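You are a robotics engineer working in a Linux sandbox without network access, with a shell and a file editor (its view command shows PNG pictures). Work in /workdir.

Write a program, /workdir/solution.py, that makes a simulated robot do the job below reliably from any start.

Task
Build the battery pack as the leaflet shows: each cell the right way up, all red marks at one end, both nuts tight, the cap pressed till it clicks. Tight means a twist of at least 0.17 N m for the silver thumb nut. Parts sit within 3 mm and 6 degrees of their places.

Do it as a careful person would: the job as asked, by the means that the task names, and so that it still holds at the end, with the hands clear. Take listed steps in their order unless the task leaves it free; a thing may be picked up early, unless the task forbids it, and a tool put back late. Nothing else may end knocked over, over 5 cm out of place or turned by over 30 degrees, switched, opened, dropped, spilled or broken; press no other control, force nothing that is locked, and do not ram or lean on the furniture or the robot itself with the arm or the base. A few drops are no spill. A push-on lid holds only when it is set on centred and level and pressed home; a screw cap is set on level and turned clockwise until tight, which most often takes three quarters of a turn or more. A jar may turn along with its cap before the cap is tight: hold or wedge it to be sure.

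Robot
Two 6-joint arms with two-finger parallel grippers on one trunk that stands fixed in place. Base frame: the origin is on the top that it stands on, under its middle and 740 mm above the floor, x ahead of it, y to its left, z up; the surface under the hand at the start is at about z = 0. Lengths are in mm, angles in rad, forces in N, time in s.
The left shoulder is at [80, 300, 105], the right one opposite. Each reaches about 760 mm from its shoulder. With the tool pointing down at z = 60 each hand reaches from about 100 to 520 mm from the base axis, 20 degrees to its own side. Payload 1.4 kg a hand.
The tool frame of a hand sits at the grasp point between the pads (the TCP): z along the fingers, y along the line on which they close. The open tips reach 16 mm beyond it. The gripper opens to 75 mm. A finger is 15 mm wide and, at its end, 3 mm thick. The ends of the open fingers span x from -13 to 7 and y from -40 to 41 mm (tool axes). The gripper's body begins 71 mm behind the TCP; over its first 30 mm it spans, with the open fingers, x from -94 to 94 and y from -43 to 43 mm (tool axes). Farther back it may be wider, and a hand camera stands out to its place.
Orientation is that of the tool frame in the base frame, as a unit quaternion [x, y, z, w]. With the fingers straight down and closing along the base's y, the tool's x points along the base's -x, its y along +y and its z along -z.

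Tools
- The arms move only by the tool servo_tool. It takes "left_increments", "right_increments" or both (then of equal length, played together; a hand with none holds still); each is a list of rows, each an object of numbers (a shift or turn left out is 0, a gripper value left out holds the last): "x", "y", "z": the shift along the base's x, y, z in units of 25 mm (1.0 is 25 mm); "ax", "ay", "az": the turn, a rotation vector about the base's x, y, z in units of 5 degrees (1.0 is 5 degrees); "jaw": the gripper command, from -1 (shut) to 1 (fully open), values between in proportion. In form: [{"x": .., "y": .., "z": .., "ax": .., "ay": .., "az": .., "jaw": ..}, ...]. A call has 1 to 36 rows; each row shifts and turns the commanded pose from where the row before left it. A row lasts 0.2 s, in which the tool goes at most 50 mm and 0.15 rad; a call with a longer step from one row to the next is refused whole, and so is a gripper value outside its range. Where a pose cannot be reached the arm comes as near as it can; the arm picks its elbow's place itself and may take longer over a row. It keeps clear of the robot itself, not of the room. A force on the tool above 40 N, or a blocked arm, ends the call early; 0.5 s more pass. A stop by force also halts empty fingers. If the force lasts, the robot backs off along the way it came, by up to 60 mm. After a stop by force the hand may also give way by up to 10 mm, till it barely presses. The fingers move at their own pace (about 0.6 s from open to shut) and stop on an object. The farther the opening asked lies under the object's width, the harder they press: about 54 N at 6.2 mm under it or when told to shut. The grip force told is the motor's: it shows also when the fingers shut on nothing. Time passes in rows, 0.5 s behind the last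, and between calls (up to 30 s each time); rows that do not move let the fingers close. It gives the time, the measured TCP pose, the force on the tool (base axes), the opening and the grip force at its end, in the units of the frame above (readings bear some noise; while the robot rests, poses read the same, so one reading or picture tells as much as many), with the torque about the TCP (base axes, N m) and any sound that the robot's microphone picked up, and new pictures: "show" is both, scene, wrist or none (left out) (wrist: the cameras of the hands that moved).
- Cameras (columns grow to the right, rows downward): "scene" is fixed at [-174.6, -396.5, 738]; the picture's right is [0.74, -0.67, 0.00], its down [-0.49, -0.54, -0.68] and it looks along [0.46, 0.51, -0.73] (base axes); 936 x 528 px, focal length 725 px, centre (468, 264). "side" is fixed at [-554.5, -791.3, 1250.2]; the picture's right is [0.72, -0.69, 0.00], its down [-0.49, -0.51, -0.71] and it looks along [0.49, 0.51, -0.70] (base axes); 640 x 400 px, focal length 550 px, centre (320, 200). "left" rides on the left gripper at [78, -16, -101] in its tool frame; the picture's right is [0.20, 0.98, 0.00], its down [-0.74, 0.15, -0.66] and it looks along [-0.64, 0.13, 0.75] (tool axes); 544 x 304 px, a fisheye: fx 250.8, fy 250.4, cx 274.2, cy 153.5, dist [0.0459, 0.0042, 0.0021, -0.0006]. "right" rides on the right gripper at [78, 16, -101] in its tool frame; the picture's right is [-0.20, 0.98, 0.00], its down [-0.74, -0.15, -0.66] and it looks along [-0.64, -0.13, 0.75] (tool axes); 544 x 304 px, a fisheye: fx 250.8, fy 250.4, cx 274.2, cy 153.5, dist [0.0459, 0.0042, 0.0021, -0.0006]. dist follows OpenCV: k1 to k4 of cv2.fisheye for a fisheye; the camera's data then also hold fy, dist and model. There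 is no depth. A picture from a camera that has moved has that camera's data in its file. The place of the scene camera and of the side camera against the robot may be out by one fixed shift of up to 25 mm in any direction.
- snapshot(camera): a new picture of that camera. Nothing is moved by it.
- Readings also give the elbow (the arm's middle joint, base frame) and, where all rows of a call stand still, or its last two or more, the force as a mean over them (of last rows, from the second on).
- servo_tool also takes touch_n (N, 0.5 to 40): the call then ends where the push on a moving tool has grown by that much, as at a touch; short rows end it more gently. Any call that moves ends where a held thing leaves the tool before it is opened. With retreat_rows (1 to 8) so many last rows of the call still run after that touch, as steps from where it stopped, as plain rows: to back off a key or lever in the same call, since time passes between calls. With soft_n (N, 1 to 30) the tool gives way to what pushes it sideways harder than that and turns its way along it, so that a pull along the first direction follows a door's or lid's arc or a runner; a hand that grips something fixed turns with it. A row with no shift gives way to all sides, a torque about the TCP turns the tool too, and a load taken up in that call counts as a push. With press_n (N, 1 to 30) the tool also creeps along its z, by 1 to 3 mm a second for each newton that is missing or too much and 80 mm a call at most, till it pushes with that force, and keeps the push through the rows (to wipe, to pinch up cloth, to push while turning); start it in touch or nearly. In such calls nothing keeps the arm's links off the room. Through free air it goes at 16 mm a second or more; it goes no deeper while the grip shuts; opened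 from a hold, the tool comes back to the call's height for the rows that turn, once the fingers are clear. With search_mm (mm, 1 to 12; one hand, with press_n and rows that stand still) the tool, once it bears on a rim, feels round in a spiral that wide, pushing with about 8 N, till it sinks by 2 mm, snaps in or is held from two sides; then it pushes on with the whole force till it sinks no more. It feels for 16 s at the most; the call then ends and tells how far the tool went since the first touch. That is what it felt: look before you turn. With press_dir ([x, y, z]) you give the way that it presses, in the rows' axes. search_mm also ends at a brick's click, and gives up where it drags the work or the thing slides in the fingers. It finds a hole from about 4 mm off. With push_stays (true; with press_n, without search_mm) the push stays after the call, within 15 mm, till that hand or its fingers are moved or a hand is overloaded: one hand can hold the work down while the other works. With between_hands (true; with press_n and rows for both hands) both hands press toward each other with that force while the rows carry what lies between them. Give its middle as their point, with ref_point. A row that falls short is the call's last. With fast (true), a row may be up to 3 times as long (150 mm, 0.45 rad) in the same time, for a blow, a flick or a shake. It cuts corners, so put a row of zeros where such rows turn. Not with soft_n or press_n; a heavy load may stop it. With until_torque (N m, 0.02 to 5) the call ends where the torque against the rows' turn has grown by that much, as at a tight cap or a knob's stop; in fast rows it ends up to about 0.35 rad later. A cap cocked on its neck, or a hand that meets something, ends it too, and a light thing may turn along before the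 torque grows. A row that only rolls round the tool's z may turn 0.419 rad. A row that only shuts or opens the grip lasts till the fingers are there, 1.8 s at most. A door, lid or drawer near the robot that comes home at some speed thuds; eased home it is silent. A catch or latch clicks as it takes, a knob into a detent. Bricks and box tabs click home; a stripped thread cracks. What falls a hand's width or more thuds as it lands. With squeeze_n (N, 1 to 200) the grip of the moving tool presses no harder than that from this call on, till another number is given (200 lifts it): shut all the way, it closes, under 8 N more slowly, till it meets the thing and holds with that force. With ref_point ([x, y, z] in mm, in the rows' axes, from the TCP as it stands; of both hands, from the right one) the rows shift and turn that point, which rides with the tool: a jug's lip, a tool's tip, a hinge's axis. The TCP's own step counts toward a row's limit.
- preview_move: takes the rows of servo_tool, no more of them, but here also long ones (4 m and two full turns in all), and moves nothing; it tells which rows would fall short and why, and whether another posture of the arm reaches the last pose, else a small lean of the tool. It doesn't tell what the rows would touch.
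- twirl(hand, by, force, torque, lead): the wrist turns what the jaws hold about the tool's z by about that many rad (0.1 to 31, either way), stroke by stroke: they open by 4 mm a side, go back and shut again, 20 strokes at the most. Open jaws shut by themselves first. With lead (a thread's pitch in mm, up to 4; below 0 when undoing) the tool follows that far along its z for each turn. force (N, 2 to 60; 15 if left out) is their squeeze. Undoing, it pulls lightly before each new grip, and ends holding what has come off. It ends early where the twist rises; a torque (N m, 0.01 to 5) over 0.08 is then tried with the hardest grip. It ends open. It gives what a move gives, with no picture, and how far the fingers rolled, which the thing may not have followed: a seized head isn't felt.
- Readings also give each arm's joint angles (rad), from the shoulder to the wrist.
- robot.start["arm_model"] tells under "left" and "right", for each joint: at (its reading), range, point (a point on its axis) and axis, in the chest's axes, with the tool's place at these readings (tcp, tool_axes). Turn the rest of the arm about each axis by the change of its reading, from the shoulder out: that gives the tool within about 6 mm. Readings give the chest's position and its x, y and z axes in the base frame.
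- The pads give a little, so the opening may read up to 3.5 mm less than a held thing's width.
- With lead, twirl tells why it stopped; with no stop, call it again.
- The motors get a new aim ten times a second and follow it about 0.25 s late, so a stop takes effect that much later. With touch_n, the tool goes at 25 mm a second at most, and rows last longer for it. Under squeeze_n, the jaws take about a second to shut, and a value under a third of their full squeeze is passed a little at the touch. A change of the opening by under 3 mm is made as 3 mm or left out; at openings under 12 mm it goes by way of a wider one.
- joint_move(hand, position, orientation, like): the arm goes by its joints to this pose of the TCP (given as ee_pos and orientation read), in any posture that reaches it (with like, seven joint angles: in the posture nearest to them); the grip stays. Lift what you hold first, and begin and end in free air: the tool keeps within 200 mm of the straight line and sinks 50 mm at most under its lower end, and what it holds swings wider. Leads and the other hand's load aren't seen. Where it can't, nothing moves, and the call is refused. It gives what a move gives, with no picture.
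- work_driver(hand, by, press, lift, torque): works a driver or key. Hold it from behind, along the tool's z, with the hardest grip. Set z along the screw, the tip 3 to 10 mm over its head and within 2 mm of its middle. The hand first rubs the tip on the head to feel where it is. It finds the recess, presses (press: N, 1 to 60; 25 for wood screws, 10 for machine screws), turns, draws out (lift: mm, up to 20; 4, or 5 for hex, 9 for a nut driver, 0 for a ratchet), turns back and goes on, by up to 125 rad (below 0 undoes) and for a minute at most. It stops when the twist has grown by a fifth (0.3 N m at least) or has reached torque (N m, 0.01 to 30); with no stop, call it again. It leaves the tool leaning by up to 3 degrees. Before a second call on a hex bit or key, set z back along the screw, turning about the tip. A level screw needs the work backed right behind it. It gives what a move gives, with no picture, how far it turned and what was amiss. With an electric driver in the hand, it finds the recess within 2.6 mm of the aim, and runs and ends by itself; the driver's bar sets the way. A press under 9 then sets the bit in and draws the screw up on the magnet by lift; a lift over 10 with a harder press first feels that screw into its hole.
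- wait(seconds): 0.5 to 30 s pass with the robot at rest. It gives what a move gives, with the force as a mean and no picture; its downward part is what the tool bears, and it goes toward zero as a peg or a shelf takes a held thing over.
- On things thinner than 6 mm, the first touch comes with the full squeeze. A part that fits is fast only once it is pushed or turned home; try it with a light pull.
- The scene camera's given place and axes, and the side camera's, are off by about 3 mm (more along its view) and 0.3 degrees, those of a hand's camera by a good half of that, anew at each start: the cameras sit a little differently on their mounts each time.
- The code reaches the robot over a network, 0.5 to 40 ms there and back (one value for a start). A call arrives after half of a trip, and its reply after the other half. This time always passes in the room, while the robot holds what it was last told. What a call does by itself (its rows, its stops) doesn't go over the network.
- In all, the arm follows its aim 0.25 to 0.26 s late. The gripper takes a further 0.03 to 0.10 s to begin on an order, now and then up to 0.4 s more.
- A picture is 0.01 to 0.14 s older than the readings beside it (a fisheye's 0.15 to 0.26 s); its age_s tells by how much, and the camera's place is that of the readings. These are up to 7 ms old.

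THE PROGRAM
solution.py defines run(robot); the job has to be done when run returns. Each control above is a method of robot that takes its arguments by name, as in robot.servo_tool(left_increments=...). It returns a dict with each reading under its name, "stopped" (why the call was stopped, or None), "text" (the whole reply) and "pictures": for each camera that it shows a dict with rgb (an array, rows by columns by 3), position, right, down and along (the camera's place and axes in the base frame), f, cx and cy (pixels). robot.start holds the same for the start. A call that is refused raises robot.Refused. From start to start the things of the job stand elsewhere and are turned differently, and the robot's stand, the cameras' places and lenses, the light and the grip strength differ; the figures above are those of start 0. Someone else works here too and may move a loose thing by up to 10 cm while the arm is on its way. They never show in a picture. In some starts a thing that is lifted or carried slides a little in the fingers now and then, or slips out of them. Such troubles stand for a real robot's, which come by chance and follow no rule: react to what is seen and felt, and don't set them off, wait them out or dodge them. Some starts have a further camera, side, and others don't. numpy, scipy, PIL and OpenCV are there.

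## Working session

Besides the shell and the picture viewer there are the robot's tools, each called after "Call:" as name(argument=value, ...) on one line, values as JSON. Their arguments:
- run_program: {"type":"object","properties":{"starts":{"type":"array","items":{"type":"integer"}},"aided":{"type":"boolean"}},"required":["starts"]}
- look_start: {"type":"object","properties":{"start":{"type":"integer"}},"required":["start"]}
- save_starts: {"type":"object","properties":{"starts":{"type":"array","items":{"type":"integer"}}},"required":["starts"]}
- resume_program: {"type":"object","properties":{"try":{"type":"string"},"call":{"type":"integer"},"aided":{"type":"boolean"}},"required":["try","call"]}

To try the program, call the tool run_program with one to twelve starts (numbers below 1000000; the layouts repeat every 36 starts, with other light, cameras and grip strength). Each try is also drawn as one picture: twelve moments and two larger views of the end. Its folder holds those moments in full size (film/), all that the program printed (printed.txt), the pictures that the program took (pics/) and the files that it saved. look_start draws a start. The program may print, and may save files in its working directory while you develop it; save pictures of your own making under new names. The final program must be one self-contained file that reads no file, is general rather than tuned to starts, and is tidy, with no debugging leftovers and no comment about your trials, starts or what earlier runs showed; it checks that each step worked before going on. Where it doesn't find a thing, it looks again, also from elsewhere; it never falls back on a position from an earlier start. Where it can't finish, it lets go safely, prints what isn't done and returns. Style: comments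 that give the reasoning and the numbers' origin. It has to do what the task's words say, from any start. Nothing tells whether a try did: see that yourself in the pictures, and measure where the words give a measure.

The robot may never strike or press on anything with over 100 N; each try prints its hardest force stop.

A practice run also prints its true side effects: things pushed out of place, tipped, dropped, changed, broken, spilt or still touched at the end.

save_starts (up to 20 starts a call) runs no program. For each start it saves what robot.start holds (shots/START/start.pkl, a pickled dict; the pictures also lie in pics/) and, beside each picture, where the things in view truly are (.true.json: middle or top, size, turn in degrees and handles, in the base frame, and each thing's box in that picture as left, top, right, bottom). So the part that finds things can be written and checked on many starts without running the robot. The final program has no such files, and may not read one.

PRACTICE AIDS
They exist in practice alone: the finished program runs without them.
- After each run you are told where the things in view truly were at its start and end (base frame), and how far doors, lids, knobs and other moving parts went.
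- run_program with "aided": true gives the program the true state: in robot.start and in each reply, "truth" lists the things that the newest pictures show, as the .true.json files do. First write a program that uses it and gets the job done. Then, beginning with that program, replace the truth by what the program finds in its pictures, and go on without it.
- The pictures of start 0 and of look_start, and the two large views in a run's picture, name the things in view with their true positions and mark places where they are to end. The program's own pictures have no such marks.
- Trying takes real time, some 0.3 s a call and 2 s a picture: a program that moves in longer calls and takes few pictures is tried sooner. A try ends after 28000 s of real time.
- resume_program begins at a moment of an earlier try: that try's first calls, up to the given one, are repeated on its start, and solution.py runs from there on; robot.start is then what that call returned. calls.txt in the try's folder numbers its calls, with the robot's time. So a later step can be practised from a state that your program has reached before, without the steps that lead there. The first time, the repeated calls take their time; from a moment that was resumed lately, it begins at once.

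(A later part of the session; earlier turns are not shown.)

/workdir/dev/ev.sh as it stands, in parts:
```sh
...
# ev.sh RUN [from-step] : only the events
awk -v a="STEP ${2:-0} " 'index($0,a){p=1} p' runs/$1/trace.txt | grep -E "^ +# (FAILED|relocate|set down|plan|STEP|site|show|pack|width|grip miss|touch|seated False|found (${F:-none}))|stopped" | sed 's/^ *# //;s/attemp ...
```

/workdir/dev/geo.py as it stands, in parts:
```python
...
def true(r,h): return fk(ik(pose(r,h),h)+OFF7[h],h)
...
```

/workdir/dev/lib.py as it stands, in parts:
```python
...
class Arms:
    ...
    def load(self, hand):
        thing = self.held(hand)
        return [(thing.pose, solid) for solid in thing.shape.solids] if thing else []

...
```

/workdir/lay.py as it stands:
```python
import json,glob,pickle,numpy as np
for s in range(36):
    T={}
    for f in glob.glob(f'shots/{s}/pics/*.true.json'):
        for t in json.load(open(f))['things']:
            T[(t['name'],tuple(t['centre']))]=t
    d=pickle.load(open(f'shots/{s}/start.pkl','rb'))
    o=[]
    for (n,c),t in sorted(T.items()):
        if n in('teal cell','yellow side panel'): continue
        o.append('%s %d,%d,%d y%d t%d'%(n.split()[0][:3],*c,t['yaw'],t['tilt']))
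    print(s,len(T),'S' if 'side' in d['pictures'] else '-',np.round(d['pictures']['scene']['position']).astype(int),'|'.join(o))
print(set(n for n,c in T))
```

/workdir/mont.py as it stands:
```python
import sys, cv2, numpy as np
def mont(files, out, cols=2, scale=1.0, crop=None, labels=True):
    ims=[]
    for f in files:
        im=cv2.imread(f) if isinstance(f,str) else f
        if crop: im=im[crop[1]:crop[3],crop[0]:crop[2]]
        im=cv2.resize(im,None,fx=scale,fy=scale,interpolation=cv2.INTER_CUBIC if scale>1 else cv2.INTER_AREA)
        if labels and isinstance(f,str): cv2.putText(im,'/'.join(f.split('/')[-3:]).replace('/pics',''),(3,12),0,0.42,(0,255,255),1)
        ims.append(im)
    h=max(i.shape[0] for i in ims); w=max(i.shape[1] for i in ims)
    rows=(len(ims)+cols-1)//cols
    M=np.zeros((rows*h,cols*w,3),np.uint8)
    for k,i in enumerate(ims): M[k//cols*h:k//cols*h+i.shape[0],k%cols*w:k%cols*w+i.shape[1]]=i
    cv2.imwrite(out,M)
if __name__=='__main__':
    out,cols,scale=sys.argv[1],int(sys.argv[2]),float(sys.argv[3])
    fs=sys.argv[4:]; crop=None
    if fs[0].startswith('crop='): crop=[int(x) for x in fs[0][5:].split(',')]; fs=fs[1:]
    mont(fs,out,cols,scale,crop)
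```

```bash
cd /workdir && ./py lay.py 2>/dev/null | sed -n 8p; grep -n "cover" src/35_shapes.py; ls runs/047_start79/pics | head -30; ./py - <<'E'
import cv2,glob,json,numpy as np
from mont import mont
ims=[]
for f in sorted(glob.glob('runs/047_start79/pics/*.png'))[:22]:
    p=json.load(open(f[:-3]+'json'))
    c=np.array(p['position'])
    if np.hypot(c[0]-380,c[1]-30)<260: ims.append(cv2.imread(f)[...,::-1].copy());print(f,c)
mont(ims[:6],'v/a.png',2,1.3)
E
```

```text
7 16 S [-216 -400  829] bla 48,146,6 y102 t0|blu 387,33,6 y-98 t0|cel 259,17,51 y-85 t0|gre 389,-200,17 y-173 t13|red 118,99,6 y0 t0|whi 111,-99,5 y77 t0
175:def cover_shape():
208:          "board": board_shape(), "cover": cover_shape(), "red plate": plate_shape("red", 10),
211:SLABS = ("frame", "board", "cover")
223:        if place.kind == "cover":       # the board's edge is as dark as the cover's, so no seam shows
000_left.json
000_left.png
000_right.json
000_right.png
000_scene.json
000_scene.png
000_side.json
000_side.png
004_left.json
004_left.png
004_right.json
004_right.png
006_left.json
006_left.png
006_right.json
006_right.png
009_left.json
009_left.png
009_right.json
009_right.png
011_left.json
011_left.png
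011_right.json
011_right.png
014_left.json
014_left.png
014_right.json
014_right.png
018_left.json
018_left.png
runs/047_start79/pics/000_left.png [322.4 280.6 216.6]
runs/047_start79/pics/004_left.png [408.3 222.5 366.3]
runs/047_start79/pics/009_right.png [344.3 -60.4 364.7]
runs/047_start79/pics/011_left.png [257.7 108.2 360. ]
runs/047_start79/pics/014_left.png [215.8 -19.6 364.1]
runs/047_start79/pics/018_left.png [342.4  55.5 366.8]
runs/047_start79/pics/020_left.png [346.3 262.2 362.4]
runs/047_start79/pics/023_right.png [ 411.5 -224.2  365.9]
runs/047_start79/pics/025_right.png [ 259.  -107.2  360.4]
```

View /workdir/v/a.png

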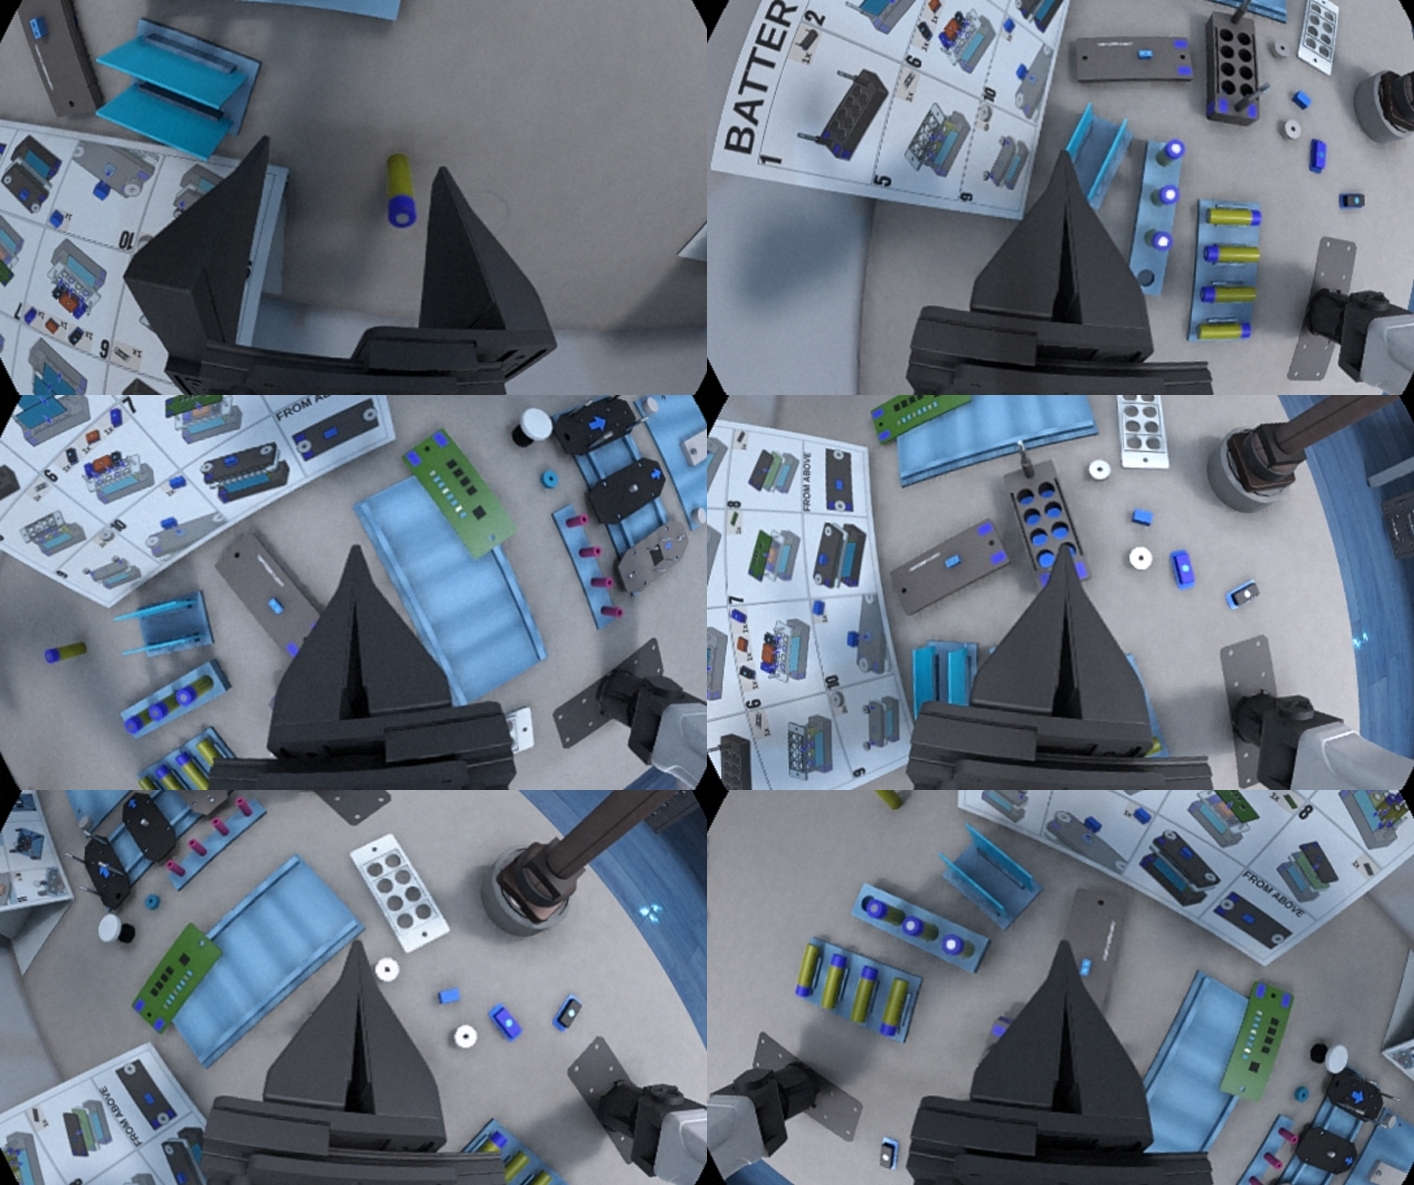

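```bash
cd /workdir && sed -n 120,226p src/35_shapes.py; grep -h -E "found (cover|blue)" runs/04[2-7]_start{7,43}/trace.txt
```

```text
def case_shape():
    s = Shape()
    s.box(LONG, WIDE, (0, CASE_TOP), "dark", trim=6)
    red_marks(s, CASE_TOP, "dark")
    for x, y in CELL_HOLES:
        for at, tangent, out in s.ring(x, y, CASE_TOP, 9.5, 12):
            s.edge(at, tangent, out, EZ, FLAT, "dark", lighter=1)
    for x in STUDS:
        s.cylinder(x, 0, (CASE_TOP, SLEEVE_TOP), 5.5, "dark", ends=(False, False), raised=True)
        s.cylinder(x, 0, (SLEEVE_TOP, STUD_TOP), 3, "any", count=8, ends=(False, True), raised=True)
    return s.done()


def cell_shape():
    s = Shape()
    s.cylinder(0, 0, (-CELL_HALF, 19.5), CELL_RADIUS, "teal", ends=(False, False), step=4)
    for at, tangent, out in s.ring(0, 0, -CELL_HALF, CELL_RADIUS, 16):
        s.edge(at, tangent, EZ, out, -EZ, "teal", crease=False)
    s.spot(0, 0, -CELL_HALF, 6.7, "any", "any", count=14, up=-1)
    s.cylinder(0, 0, (19.5, 32), CELL_RADIUS, "red", ends=(False, True), step=3)
    for at, tangent, out in s.ring(0, 0, 19.5, CELL_RADIUS, 16):
        s.edge(at, tangent, EZ, out, FLAT, "red", "teal")
    s.spot(0, 0, CELL_HALF, 4, "any", "red", count=10)
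    return s.done()


def panel_shape():
    s = Shape()
    s.box((-45, 45), (-1, 1), (0, 50), "yellow", step=4, crease=False)
    return s.done()


def frame_shape():
    s = Shape()
    s.box(LONG, WIDE, (0, 5.3), "pale", trim=6, lighter=1)
    for x, y in CELL_HOLES:
        s.bore(x, y, (0, 5.3), 9.5, "pale")
    for x in STUDS:
        s.bore(x, 0, (0, 5.3), 3.3, "pale", count=10)
    return s.done()


def board_shape():
    s = Shape()
    s.box(LONG, WIDE, (0, 3.5), "green", step=5, trim=5, crease=False)
    red_marks(s, 3.5, "green")
    for x in STUDS:
        s.bore(x, 0, (0, 3.5), 3.3, "green", count=10, lighter=0)
    for x in (-30, -18, -6, 6):
        s.patch((x - 4.5, x + 4.5), (5.7, 16.3), 5, "dark", "green", step=3)
    s.patch((24, 36), (-2, 10), 5, "dark", "green", step=3)
    return s.done()


def cover_shape():
    s = Shape()
    s.box(LONG, WIDE, (0, 9), "dark", step=5, trim=6, raised=True)
    red_marks(s, 9, "dark")
    for x in STUDS:
        s.spot(x, 0, 9, 3.2, "dark", "dark", count=10, lighter=-1)
    s.box((PLUG_X - 7.8, PLUG_X + 7.8), (-3.8, 3.8), (9, 17.5), "brass", step=2.5, raised=True)
    return s.done()


def plate_shape(colour, half):
    s = Shape()
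    s.box((-half, half), (-22.5, 22.5), (0, 2.2), "copper", step=4, trim=3, raised=True, crease=False)
    s.box((2.5 - half, half - 2.5), (-16.7, 16.7), (2.2, 11.8), colour, step=4, raised=True)
    s.spot(0, 0, 12, 3.7, "brass", colour)
    return s.done()


def nut_shape():
    s = Shape()
    s.cylinder(0, 0, (2, 12), 12.3, "any", count=28, step=3)      # it mirrors, so it may look dark too
    for z, up in ((0, -1), (12, 1)):
        s.spot(0, 0, z, 3.2, "any", "any", count=12, lighter=-1, up=up)
    return s.done()


def cap_shape():
    s = Shape()
    s.box((-10.7, 10.7), (-6.5, 6.5), (0, 13.7), "orange", step=2.5)
    return s.done()


SHAPES = {"case": case_shape(), "cell": cell_shape(), "panel": panel_shape(), "frame": frame_shape(),
          "board": board_shape(), "cover": cover_shape(), "red plate": plate_shape("red", 10),
          "black plate": plate_shape("dark", 10), "blue plate": plate_shape("blue", 22),
          "nut": nut_shape(), "cap": cap_shape()}
SLABS = ("frame", "board", "cover")


@functools.lru_cache
def stacked(*places):
    """The case with slabs in their places. Fitted alone, a slab's edge may be taken for that of the next."""
    s = copy.copy(SHAPES["case"])
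    for place in sorted(places, key=lambda p: p.seat):
        more = SHAPES[place.kind].samples.copy()
        more[:, (2, 21)] += place.seat
        s.samples = np.r_[s.samples, more]
        s.raised = s.raised + [Solid(solid.corners + place.seat * EZ) for solid in SHAPES[place.kind].solids]
        if place.kind == "cover":       # the board's edge is as dark as the cover's, so no seam shows
            s.samples = s.samples[np.abs(s.samples[:, 2] - place.seat - 1) > 1.2]
            s.samples[s.samples[:, 15] == COLOUR_NAMES.index("green"), 15] = COLOUR_NAMES.index("any")
    return sgrep: runs/04[2-7]_start7/trace.txt: No such file or directory
grep: runs/04[2-7]_start43/trace.txt: No such file or directory
```

```bash
cd /workdir && ls runs | grep -E "start(7|43|79)$"; ./py - <<'E'
import cv2,glob,json,numpy as np
ims=[]
for f in ['runs/047_start79/pics/000_scene.png','runs/047_start79/pics/000_side.png','runs/047_start79/pics/000_left.png']:
    p=json.load(open(f[:-3]+'json'));im=cv2.imread(f)
    d=np.array([387,33,6])-p['position'];x=np.array([d@p[k] for k in('right','down','along')])
    u,v=int(p['f']*x[0]/x[2]+p['cx']),int(p['f']*x[1]/x[2]+p['cy'])
    print(u,v)
    if 'left' in f: u,v=60,50
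    ims.append(cv2.resize(im[max(v-50,0):v+50,max(u-60,0):u+60],(480,400),interpolation=cv2.INTER_CUBIC))
cv2.imwrite('v/a.png',np.hstack(ims))
for f in glob.glob('shots/7/pics/*.true.json'):
    for t in json.load(open(f))['things']:
        if 'cover' in t['name'] or 'blue' in t['name']: print(f,t)
E
grep -E "cover" runs/047_start79/trace.txt | grep -v STEP | head -20; grep -h -E "found (cover|blue)|FAILED" runs/*_start43/trace.txt runs/*_start7/trace.txt
```

```text
005_start43
005_start7
006_start7
007_start7
008_start7
047_start79
539 292
282 209
-101 -28
shots/7/pics/000_side.true.json {'name': 'blue bridge plate', 'centre': [387.0, 33.0, 6.0], 'size': [44.0, 45.0, 12.0], 'yaw': -98.0, 'tilt': 0, 'foot_top_z': [0.0, 12.0]}
shots/7/pics/000_scene.true.json {'name': 'blue bridge plate', 'centre': [387.0, 33.0, 6.0], 'size': [44.0, 45.0, 12.0], 'yaw': -98.0, 'tilt': 0, 'foot_top_z': [0.0, 12.0]}
shots/7/pics/000_right.true.json {'name': 'blue bridge plate', 'centre': [387.0, 33.0, 6.0], 'size': [44.0, 45.0, 12.0], 'yaw': -98.0, 'tilt': 0, 'foot_top_z': [0.0, 12.0], 'box': [515, 21, 529, 46]}
shots/7/pics/000_left.true.json {'name': 'blue bridge plate', 'centre': [387.0, 33.0, 6.0], 'size': [44.0, 45.0, 12.0], 'yaw': -98.0, 'tilt': 0, 'foot_top_z': [0.0, 12.0], 'box': [53, 12, 65, 30]}
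   # found cover [375.  31.  -1.] 12 2 0.83
   # found cover [376.  32.   2.] 12 2 0.85
   # found cover [377.  32.   3.] 12 2 0.87
   # found cover [377.  32.   3.] 12 1 0.83
   # found cover [377.  32.   3.] 12 1 0.85
   # found cover [377.  32.   3.] 12 1 0.81
   # found cover [377.  32.   4.] 12 2 0.87
   # found cover [377.  32.   3.] 12 1 0.85
   # found cover [377.  32.   3.] 12 2 0.84
   # found cover [377.  32.   3.] 12 2 0.8
   # found cover [377.  32.   3.] 12 1 0.84
   # found cover [377.  32.   3.] 12 1 0.82grep: runs/*_start43/trace.txt: No such file or directory
grep: runs/*_start7/trace.txt: No such file or directory
```

View /workdir/v/a.png

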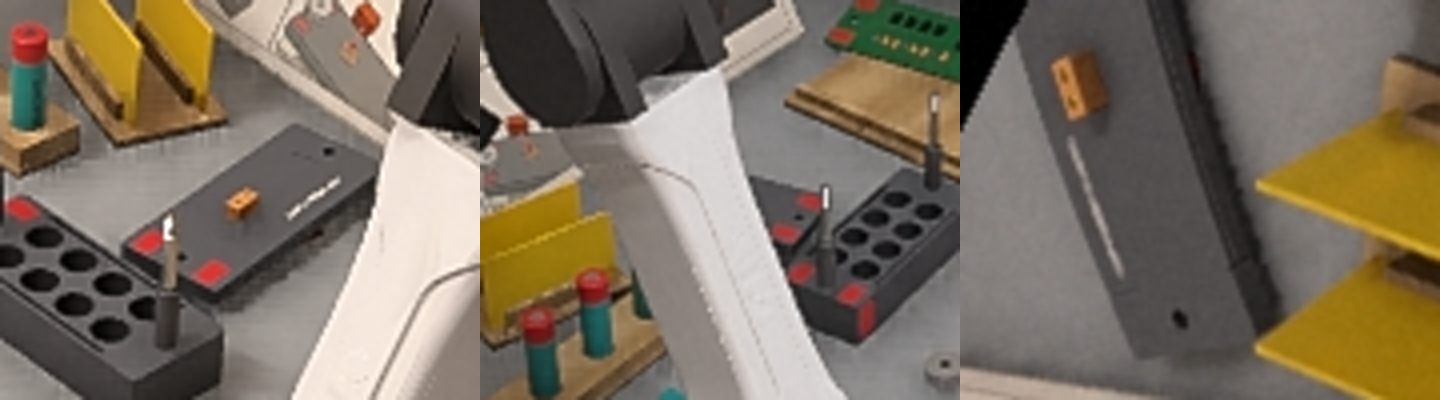

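```bash
cd /workdir && cat src/45_belief.py
```

```text
# ------------------------------------------------------------------ belief
# The joints are read at the motors. A link truly stands off its reading by a constant, by a sag
# under its load and by a wobble that changes as the arm moves. One Kalman filter holds these, the
# cameras' mounts and all parts, so that every picture betters all that it bears on.

WOBBLE = np.array([0.12, 0.12, 0.12, 0.15, 0.15, 0.15]) * DEG
ARM_BLOCKS = {"offset": np.full(6, 2 * DEG), "sag": np.array([0.01, 0.15, 0.2, 0.5, 0.5, 0.5]) * DEG,
              "wobble": WOBBLE, "mount": np.sqrt(np.diag(spread(1.5, 1.5, 1.5, 0.2, 0.2, 0.2))),
              "illusion": np.full(6, 0.01)}       # what all fits of a held part are out by alike


def fit_floor(shape, eye):
    """What a fit is out by however good it is. Light and blur make a part look some 0.2 mm larger or smaller,
    which puts a small one well off along the line of sight."""
    size = shape.solids[0].radius
    depth = np.r_[0.2 / size * eye, 0, 0, 0]
    return spread(0.12, 0.12, 0.2, 0.1 + 10 / size, 0.1 + 10 / size, 0.1) + np.outer(depth, depth)


class Thing:
    """A part. Its pose is given in its parent: the room (None), a hand, or the case."""

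    def __init__(self, kind, M, slot):
        self.kind, self.pose, self.slot = kind, M, slot
        self.parent = self.place = None

    @property
    def shape(self):
        return SHAPES[self.kind]


class Belief:
    def __init__(self, start):
        self.mounts = {hand: camera_mount(start, hand) for hand in HANDS}
        self.joints = {hand: read_joints(start, hand) for hand in HANDS}
        sigmas = np.tile(np.concatenate(list(ARM_BLOCKS.values())), 2)
        self.arms, self.cov = np.zeros(len(sigmas)), np.diag(sigmas ** 2)
        self.things, self.white = [], {}

    @staticmethod
    def block(hand, name):
        first = 6 * (len(ARM_BLOCKS) * HANDS.index(hand) + list(ARM_BLOCKS).index(name))
        return slice(first, first + 6)

    def error(self, hand, q):
        offset, sag, wobble = (self.arms[self.block(hand, name)] for name in ("offset", "sag", "wobble"))
        return offset + sag * gravity_torques(q, hand) + wobble

    def true_joints(self, hand, q=None):
        q = self.joints[hand] if q is None else q
        return q + self.error(hand, q)

    def mount(self, hand):
        return self.mounts[hand] @ exp(self.arms[self.block(hand, "mount")])

    def where(self, what):
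        """The true pose of the room, a hand's tool or a thing."""
        if what is None:
            return np.eye(4)
        return fk(self.true_joints(what), what) if what in HANDS else self.where(what.parent) @ what.pose

    def jacobian(self, what):
        """Its twist, in its own axes, for each unknown."""
        J = np.zeros((6, len(self.cov)))
        if what in HANDS:
            twists = joint_twists(self.true_joints(what), what)
            J[:, self.block(what, "offset")] = J[:, self.block(what, "wobble")] = twists
            J[:, self.block(what, "sag")] = twists * gravity_torques(self.joints[what], what)
        elif what is not None:
            J = adjoint(inv(what.pose)) @ self.jacobian(what.parent)
            J[:, what.slot] = np.eye(6)
        return J

    def camera_jacobian(self, hand):
        J = adjoint(inv(self.mount(hand))) @ self.jacobian(hand)
        J[:, self.block(hand, "mount")] = np.eye(6)
        return J

    def aim(self, view):
        """Tells a view where its camera and the robot stood."""
        joints = {hand: self.true_joints(hand, view.joints[hand]) for hand in HANDS}
        view.camera = fk(joints[view.hand], view.hand) @ self.mount(view.hand)
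        view.robot = [body for hand in HANDS
                      for body in arm_solids(joints[hand], hand, view.widths[hand], hand != view.hand)]
        view.white, view.unhidden = self.white.get(view.hand), None

    def follow(self, joints):
        """The arms have moved: each joint's wobble is forgotten over some degrees of its travel."""
        for hand in HANDS:
            travel = np.abs(joints[hand] - self.joints[hand])
            keep, rows = np.exp(-(travel + 0.3 * travel.max()) / (12 * DEG)), self.block(hand, "wobble")
            self.arms[rows] *= keep
            self.cov[rows] *= keep[:, None]
            self.cov[:, rows] *= keep
            self.cov[rows, rows] += np.diag((1 - keep ** 2) * WOBBLE ** 2)
        self.joints = dict(joints)

    def add(self, kind, M, cov):
        n = len(self.cov)
        self.cov = np.pad(self.cov, (0, 6))
        self.things.append(Thing(kind, M, slice(n, n + 6)))
        self.reset(self.things[-1], None, M, cov)
        return self.things[-1]

    def forget(self, thing):
        """A loose part has to be found anew. The case is kept, as the pack is sought near where it was."""
        if thing.kind != "case":
            self.things.remove(thing)

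    def reset(self, thing, parent, M, cov):
        thing.parent, thing.pose = parent, exp(log(M))      # rounding errors must not pile up
        self.cov[thing.slot] = self.cov[:, thing.slot] = 0
        self.cov[thing.slot, thing.slot] = cov

    def shake(self, thing, cov):
        self.cov[thing.slot, thing.slot] += cov

    def hand_to(self, thing, parent, cov):
        """Gives a thing another parent where it stands."""
        M = inv(self.where(parent)) @ self.where(thing)
        F = np.eye(len(self.cov))
        F[thing.slot] = self.jacobian(thing) - adjoint(inv(M)) @ self.jacobian(parent)
        self.cov = F @ self.cov @ F.T
        thing.parent, thing.pose = parent, M
        self.shake(thing, cov)

    def grasp(self, thing, hand, cov):
        self.hand_to(thing, hand, cov)
        rows = self.block(hand, "illusion")
        self.arms[rows] = self.cov[rows] = self.cov[:, rows] = 0
        self.cov[rows, rows] = fit_floor(thing.shape, (inv(thing.pose) @ self.mount(hand))[:3, 3])

    def correct(self, step):
        self.arms = self.arms + step[:len(self.arms)]
        for thing in self.things:
            thing.pose = thing.pose @ exp(step[thing.slot])

    def learn(self, J, miss, sigmas):
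        """Takes in that J times the unknowns' change is `miss`, give or take the sigmas."""
        gain = self.cov @ J.T @ np.linalg.inv(J @ self.cov @ J.T + np.diag(np.square(sigmas)))
        self.cov = self.cov - gain @ J @ self.cov
        self.cov = (self.cov + self.cov.T) / 2
        self.correct(gain @ miss)

    def rest(self, thing, z, sigma_z, sigma_tilt):
        """Takes in that a thing stands upright with its origin at this height."""
        M = self.where(thing)
        J = np.kron(np.eye(2), M[:3, :3]) @ self.jacobian(thing)
        self.learn(J[2:5], np.r_[z - M[2, 3], np.cross(M[:3, 2] * np.sign(M[2, 2]), EZ)[:2]],
                   (sigma_z, sigma_tilt * DEG, sigma_tilt * DEG))

    def touch(self, thing, under, z):
        """Takes in that a thing's origin is at this height in the axes of another."""
        M = inv(self.where(under)) @ self.where(thing)
        J = self.jacobian(thing) - adjoint(inv(M)) @ self.jacobian(under)
        self.learn(M[2:3, :3] @ J[:3], [z - M[2, 3]], [0.25])

    def family(self, parent):
        """The things that move with a hand or a thing, that thing included."""
        return [t for t in self.things if parent in (t, t.parent, getattr(t.parent, "parent", t))]

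    def bodies(self, but=()):
        return [(self.where(t), solid) for t in self.things if t not in but for solid in t.shape.solids]

    def outlook(self, thing):
        """The shape that a thing is fitted by, and the bodies that may hide it."""
        slabs = [t for t in self.things if t.parent is thing and t.place and t.kind in SLABS]
        return stacked(*(t.place for t in slabs)) if slabs else thing.shape, self.bodies(but=[thing, *slabs])

    def observe(self, view, thing, need=0.45, slacks=()):
        """Fits a thing in a view taken as the arms now stand, and takes the fit in if it is good. It may
        have shifted unseen by one of the slacks, but such a fit must be much better."""
        self.aim(view)
        M, (shape, blockers) = self.where(thing), self.outlook(thing)
        J = self.jacobian(thing) - adjoint(inv(M) @ view.camera) @ self.camera_jacobian(view.hand)
        floor = fit_floor(thing.shape, carry(inv(M), view.camera[:3, 3]))
        if thing.parent == view.hand:
            rows = self.block(view.hand, "illusion")
            M, J[:, rows], floor = M @ exp(self.arms[rows]), np.eye(6), 0.1 * floor
        merit, fit, cov = -1, None, None
        for k, slack in enumerate([0, *slacks]):
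            if merit + 0.1 * k < 0.85:
                wider = self.cov.copy()
                wider[thing.slot, thing.slot] += slack
                other = Fit([view], shape, M, J @ wider @ J.T + floor, blockers)
                worth = other.quality * (ramp(other.count, 10, 34) if k else 1) - 0.1 * k       # few edges fit anywhere
                if worth > merit:
                    merit, fit, cov = worth, other, wider
        fit.good = (fit.quality + merit) / 2 >= need and fit.count >= 14
        if fit.good:
            prior = J @ cov @ J.T + floor
            gain = cov @ J.T @ np.linalg.inv(prior)
            cov = cov - gain @ (prior - np.linalg.inv(np.linalg.inv(prior) + fit.information)) @ gain.T
            self.cov = (cov + cov.T) / 2
            self.correct(gain @ log(inv(M) @ fit.pose))
        return fit
```

```bash
cd /workdir && for s in 35 72 75 77 80 82; do echo "== $s"; grep -n -E "FAILED|# STEP" runs/047_start$s/trace.txt | grep -B1 FAILED | grep -v "^--" | cut -c1-110; done
```

```text
== 35
655:   # STEP 12 put in the frame at x 0, y 0 of the case
664:   # FAILED the frame is not where it was
829:   # FAILED the frame does not go in
972:   # FAILED the frame does not go in
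1697:   # STEP 23 put in the cap at x -12, y 0 of the case
1713:   # FAILED the fingers missed the cap
1729:   # FAILED the fingers missed the cap
1747:   # FAILED the fingers missed the cap
1764:   # FAILED the fingers missed the cap
1781:   # FAILED the fingers missed the cap
1797:   # FAILED the fingers missed the cap
== 72
213:   # STEP 2 put in the panel at x 0, y 25.4 of the case
283:   # FAILED the panel does not go in
306:   # FAILED the panel is not where it was
1054:   # STEP 12 put in the frame at x 0, y 0 of the case
1096:   # FAILED the case is not where it was
1825:   # STEP 22 tighten the first nut
1865:   # FAILED the nut is not on its stud
1885:   # FAILED the arms stopped while looking round: out of reach
== 75
1011:   # STEP 18 put in the nut at x -60, y 0 of the case
1020:   # FAILED the nut is not where it was
== 77
45:   # STEP 1 set the case between the arms
118:   # FAILED the fingers missed the nut
130:   # FAILED the nut is not where it was
== 80
44:   # STEP 1 set the case between the arms
57:   # FAILED the frame is not where it was
== 82
685:   # STEP 14 put in the blue plate at x 0, y 0 of the case
687:   # FAILED no hand can get at the blue plate
```

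```bash
cd /workdir && sed -n 1825,1990p runs/047_start72/trace.txt | sed 's/attempt>//;s/run_down>//' | cut -c1-170
```

```text
   # STEP 22 tighten the first nut
1149 t2024.0 hold>close_in>travel n19  l[222.4, 112.3, 86.6] F[0, 0, 2] w74.9  
1150 t2024.7 hold>close_in>see>look n1 {'show': 'wrist'} l[222.1, 112.1, 86.6] F[0, -1, 1] w74.9  
   # fit290 l case q0.50 n191 ok d[-0.6, 0.0, 0.0] [0.3, -0.2, -0.5] sd[2.1, 2.0, 1.3]
1151 t2025.7 hold>close_in>glide n2  l[222.7, 111.9, 64.2] F[0, -2, 1] w74.9  
1152 t2026.5 hold>close_in>see>look n1 {'show': 'wrist'} l[222.8, 112.0, 64.3] F[-1, -1, 1] w74.9  
   # fit291 l case q0.42 n129 BAD d[-0.4, -0.3, 0.4] [0.3, 0.0, -0.1] sd[1.2, 0.8, 1.0]
1153 t2027.7 hold>close_in>glide n3  l[223.6, 112.2, 47.5] F[-1, 0, 2] w74.9  
1154 t2028.4 hold>close_in>settle n1  l[224.3, 112.2, 43.6] F[-1, 1, 0] w74.9  
   # grip miss [ 0.3 -0.1 -0.4]
1155 t2030.1 hold>jaws n2  l[224.1, 112.0, 43.6] F[1, 1, -1] w57.3  
   # span 312 532
1156 t2038.0 screw>travel n34  r[271.9, 0.1, 137.4] F[2, 2, 1] w35.5  
1157 t2038.7 screw>see>look n1 {'show': 'wrist'} r[271.9, 0.1, 137.3] F[0, 0, 0] w35.5  
   # fit292 r case q0.67 n220 ok d[0.9, 1.2, 0.7] [0.8, -0.1, 0.7] sd[2.2, 2.2, 1.5]
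   # fit293 r nut q0.87 n58 ok d[-0.8, 0.7, -1.8] [0.3, -0.4, -0.0] sd[0.6, 1.3, 2.3]
1158 t2040.1 screw>glide n4  r[272.2, 1.5, 113.8] F[0, 0, 0] w35.5  
1159 t2040.9 screw>settle n1  r[271.0, -0.3, 113.7] F[0, 1, 1] w35.5  
1160 t2041.6 screw>settle n1  r[270.8, -0.8, 114.5] F[1, 1, -1] w35.5  
1161 t2042.3 screw>settle n1  r[270.8, 0.5, 116.5] F[0, -1, 0] w35.5  
1162 t2043.5 screw>jaws n2  r[270.7, 0.1, 116.6] F[-1, -1, 0] w22.6  
1163 t2057.8 screw>sweep n36 {'until_torque': 0.3} r[270.1, -2.4, 115.6] F[4, 4, 4] w22.2  
1164 t2065.5 screw>sweep n36 {'until_torque': 0.3} r[269.9, -1.6, 116.6] F[4, 4, 6] w22.2  
1165 t2071.0 screw>sweep n25 {'until_torque': 0.3} r[269.3, 0.9, 117.0] F[1, 1, 5] w22.2  
   # stroke 219 None [-0.24, 0.12, 0.09] 94.1
1166 t2072.2 screw>jaws n2  r[269.4, 0.4, 114.8] F[1, -1, 2] w35.5  
1167 t2079.0 screw>sweep n31  r[271.4, 4.0, 113.3] F[0, 4, 4] w35.1  
1168 t2079.7 screw>settle n1  r[272.9, 0.5, 113.1] F[2, 3, 2] w35.5  
1169 t2080.5 screw>settle n1  r[270.7, -1.1, 113.0] F[-2, -2, -1] w35.5  
1170 t2081.2 screw>settle n1  r[270.7, -0.8, 114.9] F[0, -3, -3] w35.5  
1171 t2082.3 screw>jaws n2  r[271.2, -1.3, 115.1] F[-1, -1, 0] w23.0  
1172 t2096.9 screw>sweep n36 {'until_torque': 0.3} r[270.8, -3.6, 113.7] F[-1, 0, 1] w22.2  
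1173 t2104.6 screw>sweep n36 {'until_torque': 0.3} r[269.3, -2.3, 114.5] F[-2, -5, 0] w22.2  
1174 t2110.2 screw>sweep n25 {'until_torque': 0.3} r[269.5, 0.2, 115.2] F[2, 1, 6] w22.2  
   # stroke 217 None [0.1, -0.12, 0.39] 93.5
1175 t2111.3 screw>jaws n2  r[270.7, 1.1, 113.7] F[-1, -1, 2] w35.5  
1176 t2118.0 screw>sweep n31  r[266.9, 20.9, 116.2] F[-2, 5, 5] w37.4  
1177 t2118.8 screw>settle n1  r[275.1, 21.8, 116.4] F[-1, 9, 1] w37.4  
1178 t2119.5 screw>settle n1  r[276.5, 22.6, 117.6] F[1, 10, 1] w37.4  
1179 t2120.6 screw>jaws n2  r[277.1, 7.7, 116.7] F[-1, 6, 2] w0.0  
   # FAILED the nut is not on its stud
1180 t2121.8 back_off>jaws n2  l[227.7, 110.8, 44.3] F[0, -1, 0] w69.0  
1181 t2123.1 back_off>withdraw>glide n4  l[226.4, 111.6, 83.7] F[2, 1, -1] w69.0  
1182 t2131.6 back_off>park>travel n26  l[270.5, 349.3, 239.6] F[2, 0, 2] w69.0  
1183 t2132.7 back_off>jaws n2  r[277.0, -3.1, 115.9] F[-1, 4, 2] w11.7  
1184 t2133.6 back_off>withdraw>glide n5  r[277.1, -2.9, 116.3] F[1, 5, 1] w11.7  right hand out of reach, approached as far as the arm can: row 2 (row 2: joint 6 at its e
1185 t2141.7 back_off>park>travel n36  r[267.1, -371.2, 238.1] F[0, 0, 1] w12.1  
1186 t2143.6 survey>look_round>travel n6  l[393.4, 296.2, 221.7] F[-2, 0, -1] w69.0  
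1187 t2145.4 survey>look_round>travel n6  r[389.7, -320.8, 220.1] F[-5, 1, -5] w12.1  
1188 t2150.8 survey>look_round>both n24  l[419.7, 241.2, 237.6] F[-1, -1, -1] w0.0 r[438.3, -374.0, 239.0] F[-1, 0, -1] w0.0  
1189 t2151.5 survey>look_round>look n1 {'show': 'wrist'} l[419.7, 241.1, 237.6] F[0, -1, 0] w0.0 r[438.2, -374.1, 238.9] F[1, 0, 0] w0.0  
1190 t2153.3 survey>look_round>both n6  l[335.9, 338.0, 231.1] F[3, 1, 3] w0.0 r[349.9, -268.9, 233.9] F[3, 2, 2] w0.0  
1191 t2154.0 survey>look_round>look n1 {'show': 'wrist'} l[335.8, 338.3, 230.8] F[2, 0, 1] w0.0 r[350.2, -268.9, 233.9] F[1, 1, 2] w0.0  
1192 t2156.2 survey>look_round>both n8  l[327.9, 546.2, 238.0] F[0, 1, -3] w0.0 r[335.5, -53.7, 239.7] F[1, 0, 0] w0.0  
1193 t2156.9 survey>look_round>look n1 {'show': 'wrist'} l[327.3, 547.1, 237.8] F[0, -1, 0] w0.0 r[336.0, -53.7, 240.0] F[0, 0, 0] w0.0  
1194 t2160.8 survey>look_round>both n17  l[266.2, 113.3, 233.5] F[2, -1, 1] w0.0 r[285.3, -509.5, 234.4] F[3, 0, 1] w0.0  
1195 t2161.6 survey>look_round>look n1 {'show': 'wrist'} l[266.2, 113.2, 233.5] F[1, 0, 0] w0.0 r[285.4, -509.4, 234.3] F[1, 0, 0] w0.0  
1196 t2163.4 survey>look_round>both n6  l[235.7, -20.8, 238.0] F[0, 2, 0] w0.0 r[247.7, -649.2, 239.5] F[-3, 2, -2] w0.0  
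1197 t2164.2 survey>look_round>look n1 {'show': 'wrist'} l[235.8, -20.6, 238.2] F[-1, 1, -1] w0.0 r[247.9, -649.0, 239.5] F[-2, 0, -1] w0.0  
1198 t2166.1 survey>look_round>both n36  l[228.3, -3.2, 212.0] F[0, 0, -1] w0.0 r[237.7, -639.5, 220.5] F[-3, 2, -3] w0.0  right hand out of reach, approached as far as t
   # FAILED the arms stopped while looking round: out of reach
1199 t2167.2 back_off>jaws n2  l[227.9, -2.1, 212.0] F[-1, 1, 0] w12.1  
1200 t2168.6 back_off>withdraw>glide n4  l[240.2, 14.3, 246.8] F[-5, 1, -4] w12.1  
1201 t2171.8 back_off>park>travel n12  l[272.2, 346.6, 240.3] F[0, 0, -2] w12.1  
1202 t2172.9 back_off>jaws n2  r[237.8, -639.9, 220.8] F[-1, 0, 0] w12.1  
1203 t2174.3 back_off>withdraw>glide n4  r[255.4, -622.9, 253.6] F[1, -1, 2] w12.1  
1204 t2178.3 back_off>park>travel n16  r[266.9, -353.2, 237.4] F[2, 0, 4] w12.1  
1205 t2180.2 survey>look_round>travel n6  l[394.4, 296.3, 223.0] F[0, 1, -1] w12.1  
1206 t2182.0 survey>look_round>travel n6  r[392.0, -302.5, 219.9] F[0, 0, 1] w12.1  
1207 t2187.0 survey>look_round>both n22  l[402.8, 174.1, 238.6] F[-1, 0, -1] w0.0 r[421.7, -425.1, 239.4] F[0, 0, -1] w0.0  
1208 t2187.7 survey>look_round>look n1 {'show': 'wrist'} l[402.8, 174.1, 238.6] F[-1, 0, 0] w0.0 r[421.7, -425.1, 239.4] F[-2, -1, 1] w0.0  
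1209 t2189.4 survey>look_round>both n6  l[338.1, 285.4, 233.5] F[2, 1, 2] w0.0 r[354.8, -306.2, 230.2] F[2, 0, 1] w0.0  
1210 t2190.2 survey>look_round>look n1 {'show': 'wrist'} l[338.1, 285.3, 233.4] F[1, 0, 1] w0.0 r[354.8, -306.3, 230.1] F[0, 1, 0] w0.0  
1211 t2192.3 survey>look_round>both n8  l[369.8, 490.8, 239.4] F[-2, -4, -3] w0.0 r[381.8, -93.6, 238.0] F[0, -2, 0] w0.0  
1212 t2193.1 survey>look_round>look n1 {'show': 'wrist'} l[369.8, 490.8, 239.4] F[0, 0, 0] w0.0 r[381.8, -93.7, 238.1] F[-2, -2, 0] w0.0  
1213 t2197.0 survey>look_round>both n17  l[226.1, 77.5, 232.5] F[-1, 0, -1] w0.0 r[245.9, -528.8, 231.8] F[-5, 0, -2] w0.0  
1214 t2197.7 survey>look_round>look n1 {'show': 'wrist'} l[226.0, 77.8, 232.5] F[0, 0, -1] w0.0 r[244.9, -529.2, 231.6] F[-2, 0, -1] w0.0  
1215 t2199.5 survey>look_round>both n6  l[170.0, -47.8, 238.5] F[-1, 2, -2] w0.0 r[186.3, -661.7, 237.3] F[-4, 4, -3] w0.0  
1216 t2200.2 survey>look_round>look n1 {'show': 'wrist'} l[170.0, -47.9, 238.1] F[0, 1, -2] w0.0 r[186.5, -661.5, 237.5] F[-1, 0, -2] w0.0  
1217 t2208.0 survey>look_round>both n36  l[313.5, 26.3, 228.1] F[2, -2, 1] w0.0 r[306.6, -558.4, 225.1] F[0, -2, 1] w0.0  
1218 t2209.3 survey>look_round>both n4  l[317.2, 18.3, 239.4] F[0, -4, 2] w0.0 r[313.8, -565.5, 235.4] F[0, 1, -2] w0.0  
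1219 t2210.1 survey>look_round>look n1 {'show': 'wrist'} l[316.8, 17.9, 239.2] F[0, 0, 0] w0.0 r[313.9, -565.4, 235.5] F[0, 1, 0] w0.0  
1220 t2212.2 survey>look_round>both n8  l[345.7, 230.9, 232.3] F[1, -3, 2] w0.0 r[335.3, -358.0, 231.8] F[2, -5, 3] w0.0  
1221 t2212.9 survey>look_round>look n1 {'show': 'wrist'} l[346.0, 231.2, 232.3] F[0, -1, 0] w0.0 r[335.1, -357.9, 231.7] F[0, -1, 1] w0.0  
1222 t2214.7 survey>look_round>both n6  l[440.8, 329.3, 241.4] F[-4, 0, -2] w0.0 r[424.8, -265.1, 238.1] F[-1, -1, -1] w0.0  
1223 t2215.4 survey>look_round>look n1 {'show': 'wrist'} l[440.8, 329.2, 241.5] F[-1, 1, -1] w0.0 r[424.8, -265.4, 238.1] F[-2, 1, -1] w0.0  
1224 t2217.6 survey>look_round>both n8  l[296.0, 474.8, 232.9] F[2, -1, 2] w0.0 r[279.6, -127.4, 231.4] F[-1, -1, -1] w0.0  
1225 t2218.3 survey>look_round>look n1 {'show': 'wrist'} l[296.1, 474.7, 232.8] F[2, 0, 1] w0.0 r[279.7, -127.5, 231.4] F[0, -1, 0] w0.0  
1226 t2220.1 survey>look_round>both n6  l[271.1, 618.3, 239.3] F[-2, 0, -3] w0.0 r[257.3, 8.1, 236.3] F[2, 1, 2] w0.0  
1227 t2220.8 survey>look_round>look n1 {'show': 'wrist'} l[271.2, 618.3, 239.2] F[-1, -2, 0] w0.0 r[257.5, 8.0, 236.4] F[-1, -1, -1] w0.0  
1228 t2225.3 survey>look_round>both n20  l[261.9, 352.2, 234.9] F[0, 2, 2] w0.0 r[264.9, -350.4, 234.2] F[1, -1, 1] w0.0  
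   # pack 0.71 [-60.33  -9.83  -3.11   0.     0.     0.09]
   # found cap [386.  26.  -5.] 68 1 0.82
   # site 2.1 0.4
   # relocate case None 4.15 None
1229 t2236.4 hold>close_in>travel n20  l[247.1, 57.2, 90.0] F[0, 0, 1] w74.9  
1230 t2237.2 hold>close_in>see>look n1 {'show': 'wrist'} l[246.9, 57.5, 88.8] F[0, 0, 1] w74.9  
   # fit294 l case q0.55 n197 ok d[-0.6, 0.6, -0.6] [0.3, -0.3, -0.2] sd[1.4, 1.3, 1.4]
1231 t2238.3 hold>close_in>glide n2  l[245.9, 56.2, 65.7] F[-3, 4, -1] w74.9  
1232 t2239.1 hold>close_in>see>look n1 {'show': 'wrist'} l[246.0, 56.7, 64.8] F[0, 0, 0] w74.9  
   # fit295 l case q0.48 n125 ok d[-0.6, 0.2, 0.5] [0.2, 0.0, -0.0] sd[1.1, 0.7, 1.1]
1233 t2240.3 hold>close_in>glide n3  l[246.0, 56.2, 50.3] F[0, 1, 1] w74.9  
1234 t2241.0 hold>close_in>settle n1  l[246.7, 55.2, 46.2] F[-2, 0, 2] w74.9  
   # grip miss [-1.2 -0.2 -0.3]
1235 t2242.7 hold>jaws n2  l[246.5, 55.0, 46.2] F[1, -1, 1] w57.3  
   # span 288 524
1236 t2250.3 screw>travel n33  r[306.6, -52.7, 140.5] F[0, -1, 1] w35.1  
1237 t2251.1 screw>see>look n1 {'show': 'wrist'} r[306.6, -52.7, 140.4] F[0, 0, 0] w35.1  
   # fit296 r case q0.72 n220 ok d[0.4, 0.8, 0.2] [0.6, -0.5, 0.3] sd[2.0, 2.1, 1.4]
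   # fit297 r nut q0.89 n58 ok d[0.0, 0.8, -1.6] [0.1, 0.2, 0.0] sd[0.5, 1.3, 2.4]
1238 t2252.5 screw>glide n4  r[306.7, -51.6, 115.3] F[0, 1, 2] w35.1  
1239 t2253.6 screw>jaws n2  r[306.3, -51.8, 114.2] F[-1, -1, 0] w22.6  
1240 t2258.0 screw>sweep n36 {'until_torque': 0.3} r[306.5, -53.5, 114.1] F[1, 0, 0] w22.2 stopped in row 11 (right hand): the torque grew by the amount asked; the comman
   # stroke 20 stopped in row 11 (right hand): the torque grew by the amount asked; the commanded pose is now the measured one [-0.05, 0.05, 0.1] 93.0
1241 t2258.9 screw>sweep n36 {'until_torque': 0.3} r[306.6, -53.5, 114.1] F[1, 1, 0] w22.2 stopped in row 3 (right hand): the torque grew by the amount asked; the command
   # stroke 0 stopped in row 3 (right hand): the torque grew by the amount asked; the commanded pose is now the measured one [-0.06, 0.06, 0.06] 93.0
1242 t2260.1 screw>jaws n2  r[306.3, -53.3, 114.1] F[0, 0, -1] w35.5  
1243 t2261.4 screw>withdraw>glide n4  r[305.5, -53.1, 153.6] F[1, 2, 1] w35.5  
1244 t2262.2 screw>see>look n1 {'show': 'wrist'} r[305.7, -53.3, 153.4] F[0, 1, -1] w35.5  
   # fit298 r case q0.81 n154 ok d[-0.3, 0.2, -0.6] [-0.2, -0.1, -0.0] sd[1.4, 1.5, 1.3]
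   # fit299 r nut q0.88 n52 ok d[0.4, 0.7, -1.6] [0.2, 0.2, 0.0] sd[0.5, 1.3, 2.6]
   # nut [-59.9   0.1  93. ] True
1245 t2269.1 park>travel n30  r[266.9, -351.6, 236.0] F[0, 2, -2] w35.5  
1246 t2270.2 let_go>jaws n2  l[246.6, 55.1, 46.1] F[1, 0, -1] w73.3  
1247 t2271.6 let_go>withdraw>glide n4  l[246.1, 56.2, 88.7] F[-2, 2, -3] w73.3  
1248 t2276.6 let_go>park>travel n19  l[272.0, 347.6, 241.7] F[-1, 0, 0] w73.3  
   # STEP 23 put in the cap at x -12, y 0 of the case
   # plan cap left 1.12 pitch 8 [-4.  0. 21.]
1249 t2280.7 fit>bring>fetch>take>close_in>travel n15  l[393.0, 13.5, 68.6] F[-1, 2, 0] w26.5  
1250 t2281.4 fit>bring>fetch>take>close_in>see>look n1 {'show': 'wrist'} l[393.1, 13.4, 68.9] F[-2, 2, -1] w26.5  
   # fit300 l cap q0.92 n34 ok d[0.2, 0.6, -0.6] [0.1, 2.0, 0.4] sd[3.5, 3.2, 4.7]
1251 t2282.4 fit>bring>fetch>take>close_in>glide n2  l[391.7, 12.6, 44.4] F[-4, 2, 0] w26.5  
1252 t2283.2 fit>bring>fetch>take>close_in>see>look n1 {'show': 'wrist'} l[391.5, 12.6, 44.6] F[0, -1, 1] w26.5  
   # fit301 l cap q0.85 n41 ok d[0.2, -0.9, 2.1] [0.3, -0.0, -0.6] sd[2.1, 1.1, 3.0]
1253 t2284.1 fit>bring>fetch>take>close_in>glide n2  l[393.9, 12.6, 33.9] F[-1, -1, 1] w26.5  
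1254 t2284.8 fit>bring>fetch>take>close_in>settle n1  l[392.7, 11.9, 26.3] F[-6, 5, -1] w26.5  
1255 t2285.6 fit>bring>fetch>take>close_in>settle n1  l[395.3, 14.1, 25.2] F[2, -2, 1] w26.5  
1256 t2286.3 fit>bring>fetch>take>close_in>settle n1  l[394.9, 13.6, 25.0] F[-1, 0, 0] w26.5  
   # grip miss [-0.3 -0.4  0.4]
1257 t2287.4 fit>bring>fetch>take>shut>jaws n2 {'squeeze_n': 200} l[394.9, 13.8, 24.6] F[-1, 0, 1] w12.1  
   # width 12.1 of 13
1258 t2288.8 fit>bring>fetch>take>withdraw>glide n4  l[394.7, 14.5, 64.8] F[-2, 1, -2] w12.1  
1259 t2289.6 fit>bring>fetch>take>see>look n1 {'show': 'wrist'} l[395.0, 14.3, 65.3] F[-1, 2, -1] w12.1  
   # fit302 l cap q0.85 n16 ok d[-0.1, 0.0, 0.2] [0.0, 1.9, -0.1] sd[2.0, 0.4, 2.4]
1260 t2296.2 fit>insert>approach>travel n28  l[280.8, -17.5, 139.4] F[1, -2, 1] w12.1  
1261 t2297.0 fit>insert>approach>see>look n1 {'show': 'wrist'} l[280.8, -17.5, 139.4] F[0, 0, 0] w12.1  
   # fit303 l case q0.92 n62 ok d[-0.2, 0.4, -1.1] [0.1, -0.1, -0.1] sd[2.2, 2.1, 1.1]
   # fit304 l cap q0.74 n16 ok d[0.3, 0.0, -0.3] [0.2, 0.7, -0.0] sd[1.8, 0.4, 2.0]
1262 t2297.8 fit>insert>enter>feel_rim>glide n1  l[275.3, -19.5, 132.1] F[1, 0, 0] w12.1  
1263 t2298.5 fit>insert>enter>feel_rim>see>look n1 {'show': 'wrist'} l[275.4, -19.5, 132.1] F[0, 0, 0] w12.1  
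   # fit305 l case q0.94 n50 ok d[-0.3, 0.3, -0.4] [-0.1, -0.1, -0.0] sd[0.9, 0.6, 0.9]
   # fit306 l cap q0.79 n16 ok d[0.3, 0.0, -0.3] [0.2, 0.6, -0.0] sd[1.8, 0.4, 1.9]
1264 t2299.7 fit>insert>enter>feel_rim>lower n3  l[275.4, -20.5, 127.1] F[2, -2, 3] w12.1  
   # lower 98 [-0.7  4.4  3.6]
   # touch [-0.8  4.4 -0.4]
1265 t2300.7 fit>insert>enter>feel_rim>glide n2  l[276.2, -20.4, 134.2] F[-1, 2, -2] w12.1  
1266 t2301.4 fit>insert>enter>glide n1  l[279.0, -18.7, 133.4] F[-4, 3, -2] w12.1  
1267 t2302.1 fit>insert>enter>settle n1  l[279.9, -18.1, 133.1] F[4, -5, 2] w12.1  
1268 t2302.9 fit>insert>enter>settle n1  l[279.7, -18.5, 132.9] F[0, 0, 1] w12.1  
1269 t2303.6 fit>insert>enter>see>look n1 {'show': 'wrist'} l[279.2, -17.9, 132.0] F[-1, 1, 0] w12.1  
   # fit307 l case q0.99 n51 ok d[0.2, -1.0, -0.5] [0.1, -0.0, 0.2] sd[1.2, 0.8, 0.9]
   # fit308 l cap q0.76 n16 ok d[0.3, 0.0, -0.3] [0.1, 0.5, -0.0] sd[1.5, 0.3, 1.6]
1270 t2304.4 fit>insert>enter>settle n1  l[279.4, -18.2, 130.6] F[3, -5, 2] w12.1  
1271 t2305.2 fit>insert>enter>settle n1  l[279.7, -17.4, 129.6] F[1, -2, 0] w12.1  
1272 t2305.9 fit>insert>enter>settle n1  l[280.2, -17.0, 129.5] F[-1, -1, 0] w12.1  
1273 t2306.6 fit>insert>enter>settle n1  l[280.1, -16.7, 130.4] F[1, -1, 1] w12.1  
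```

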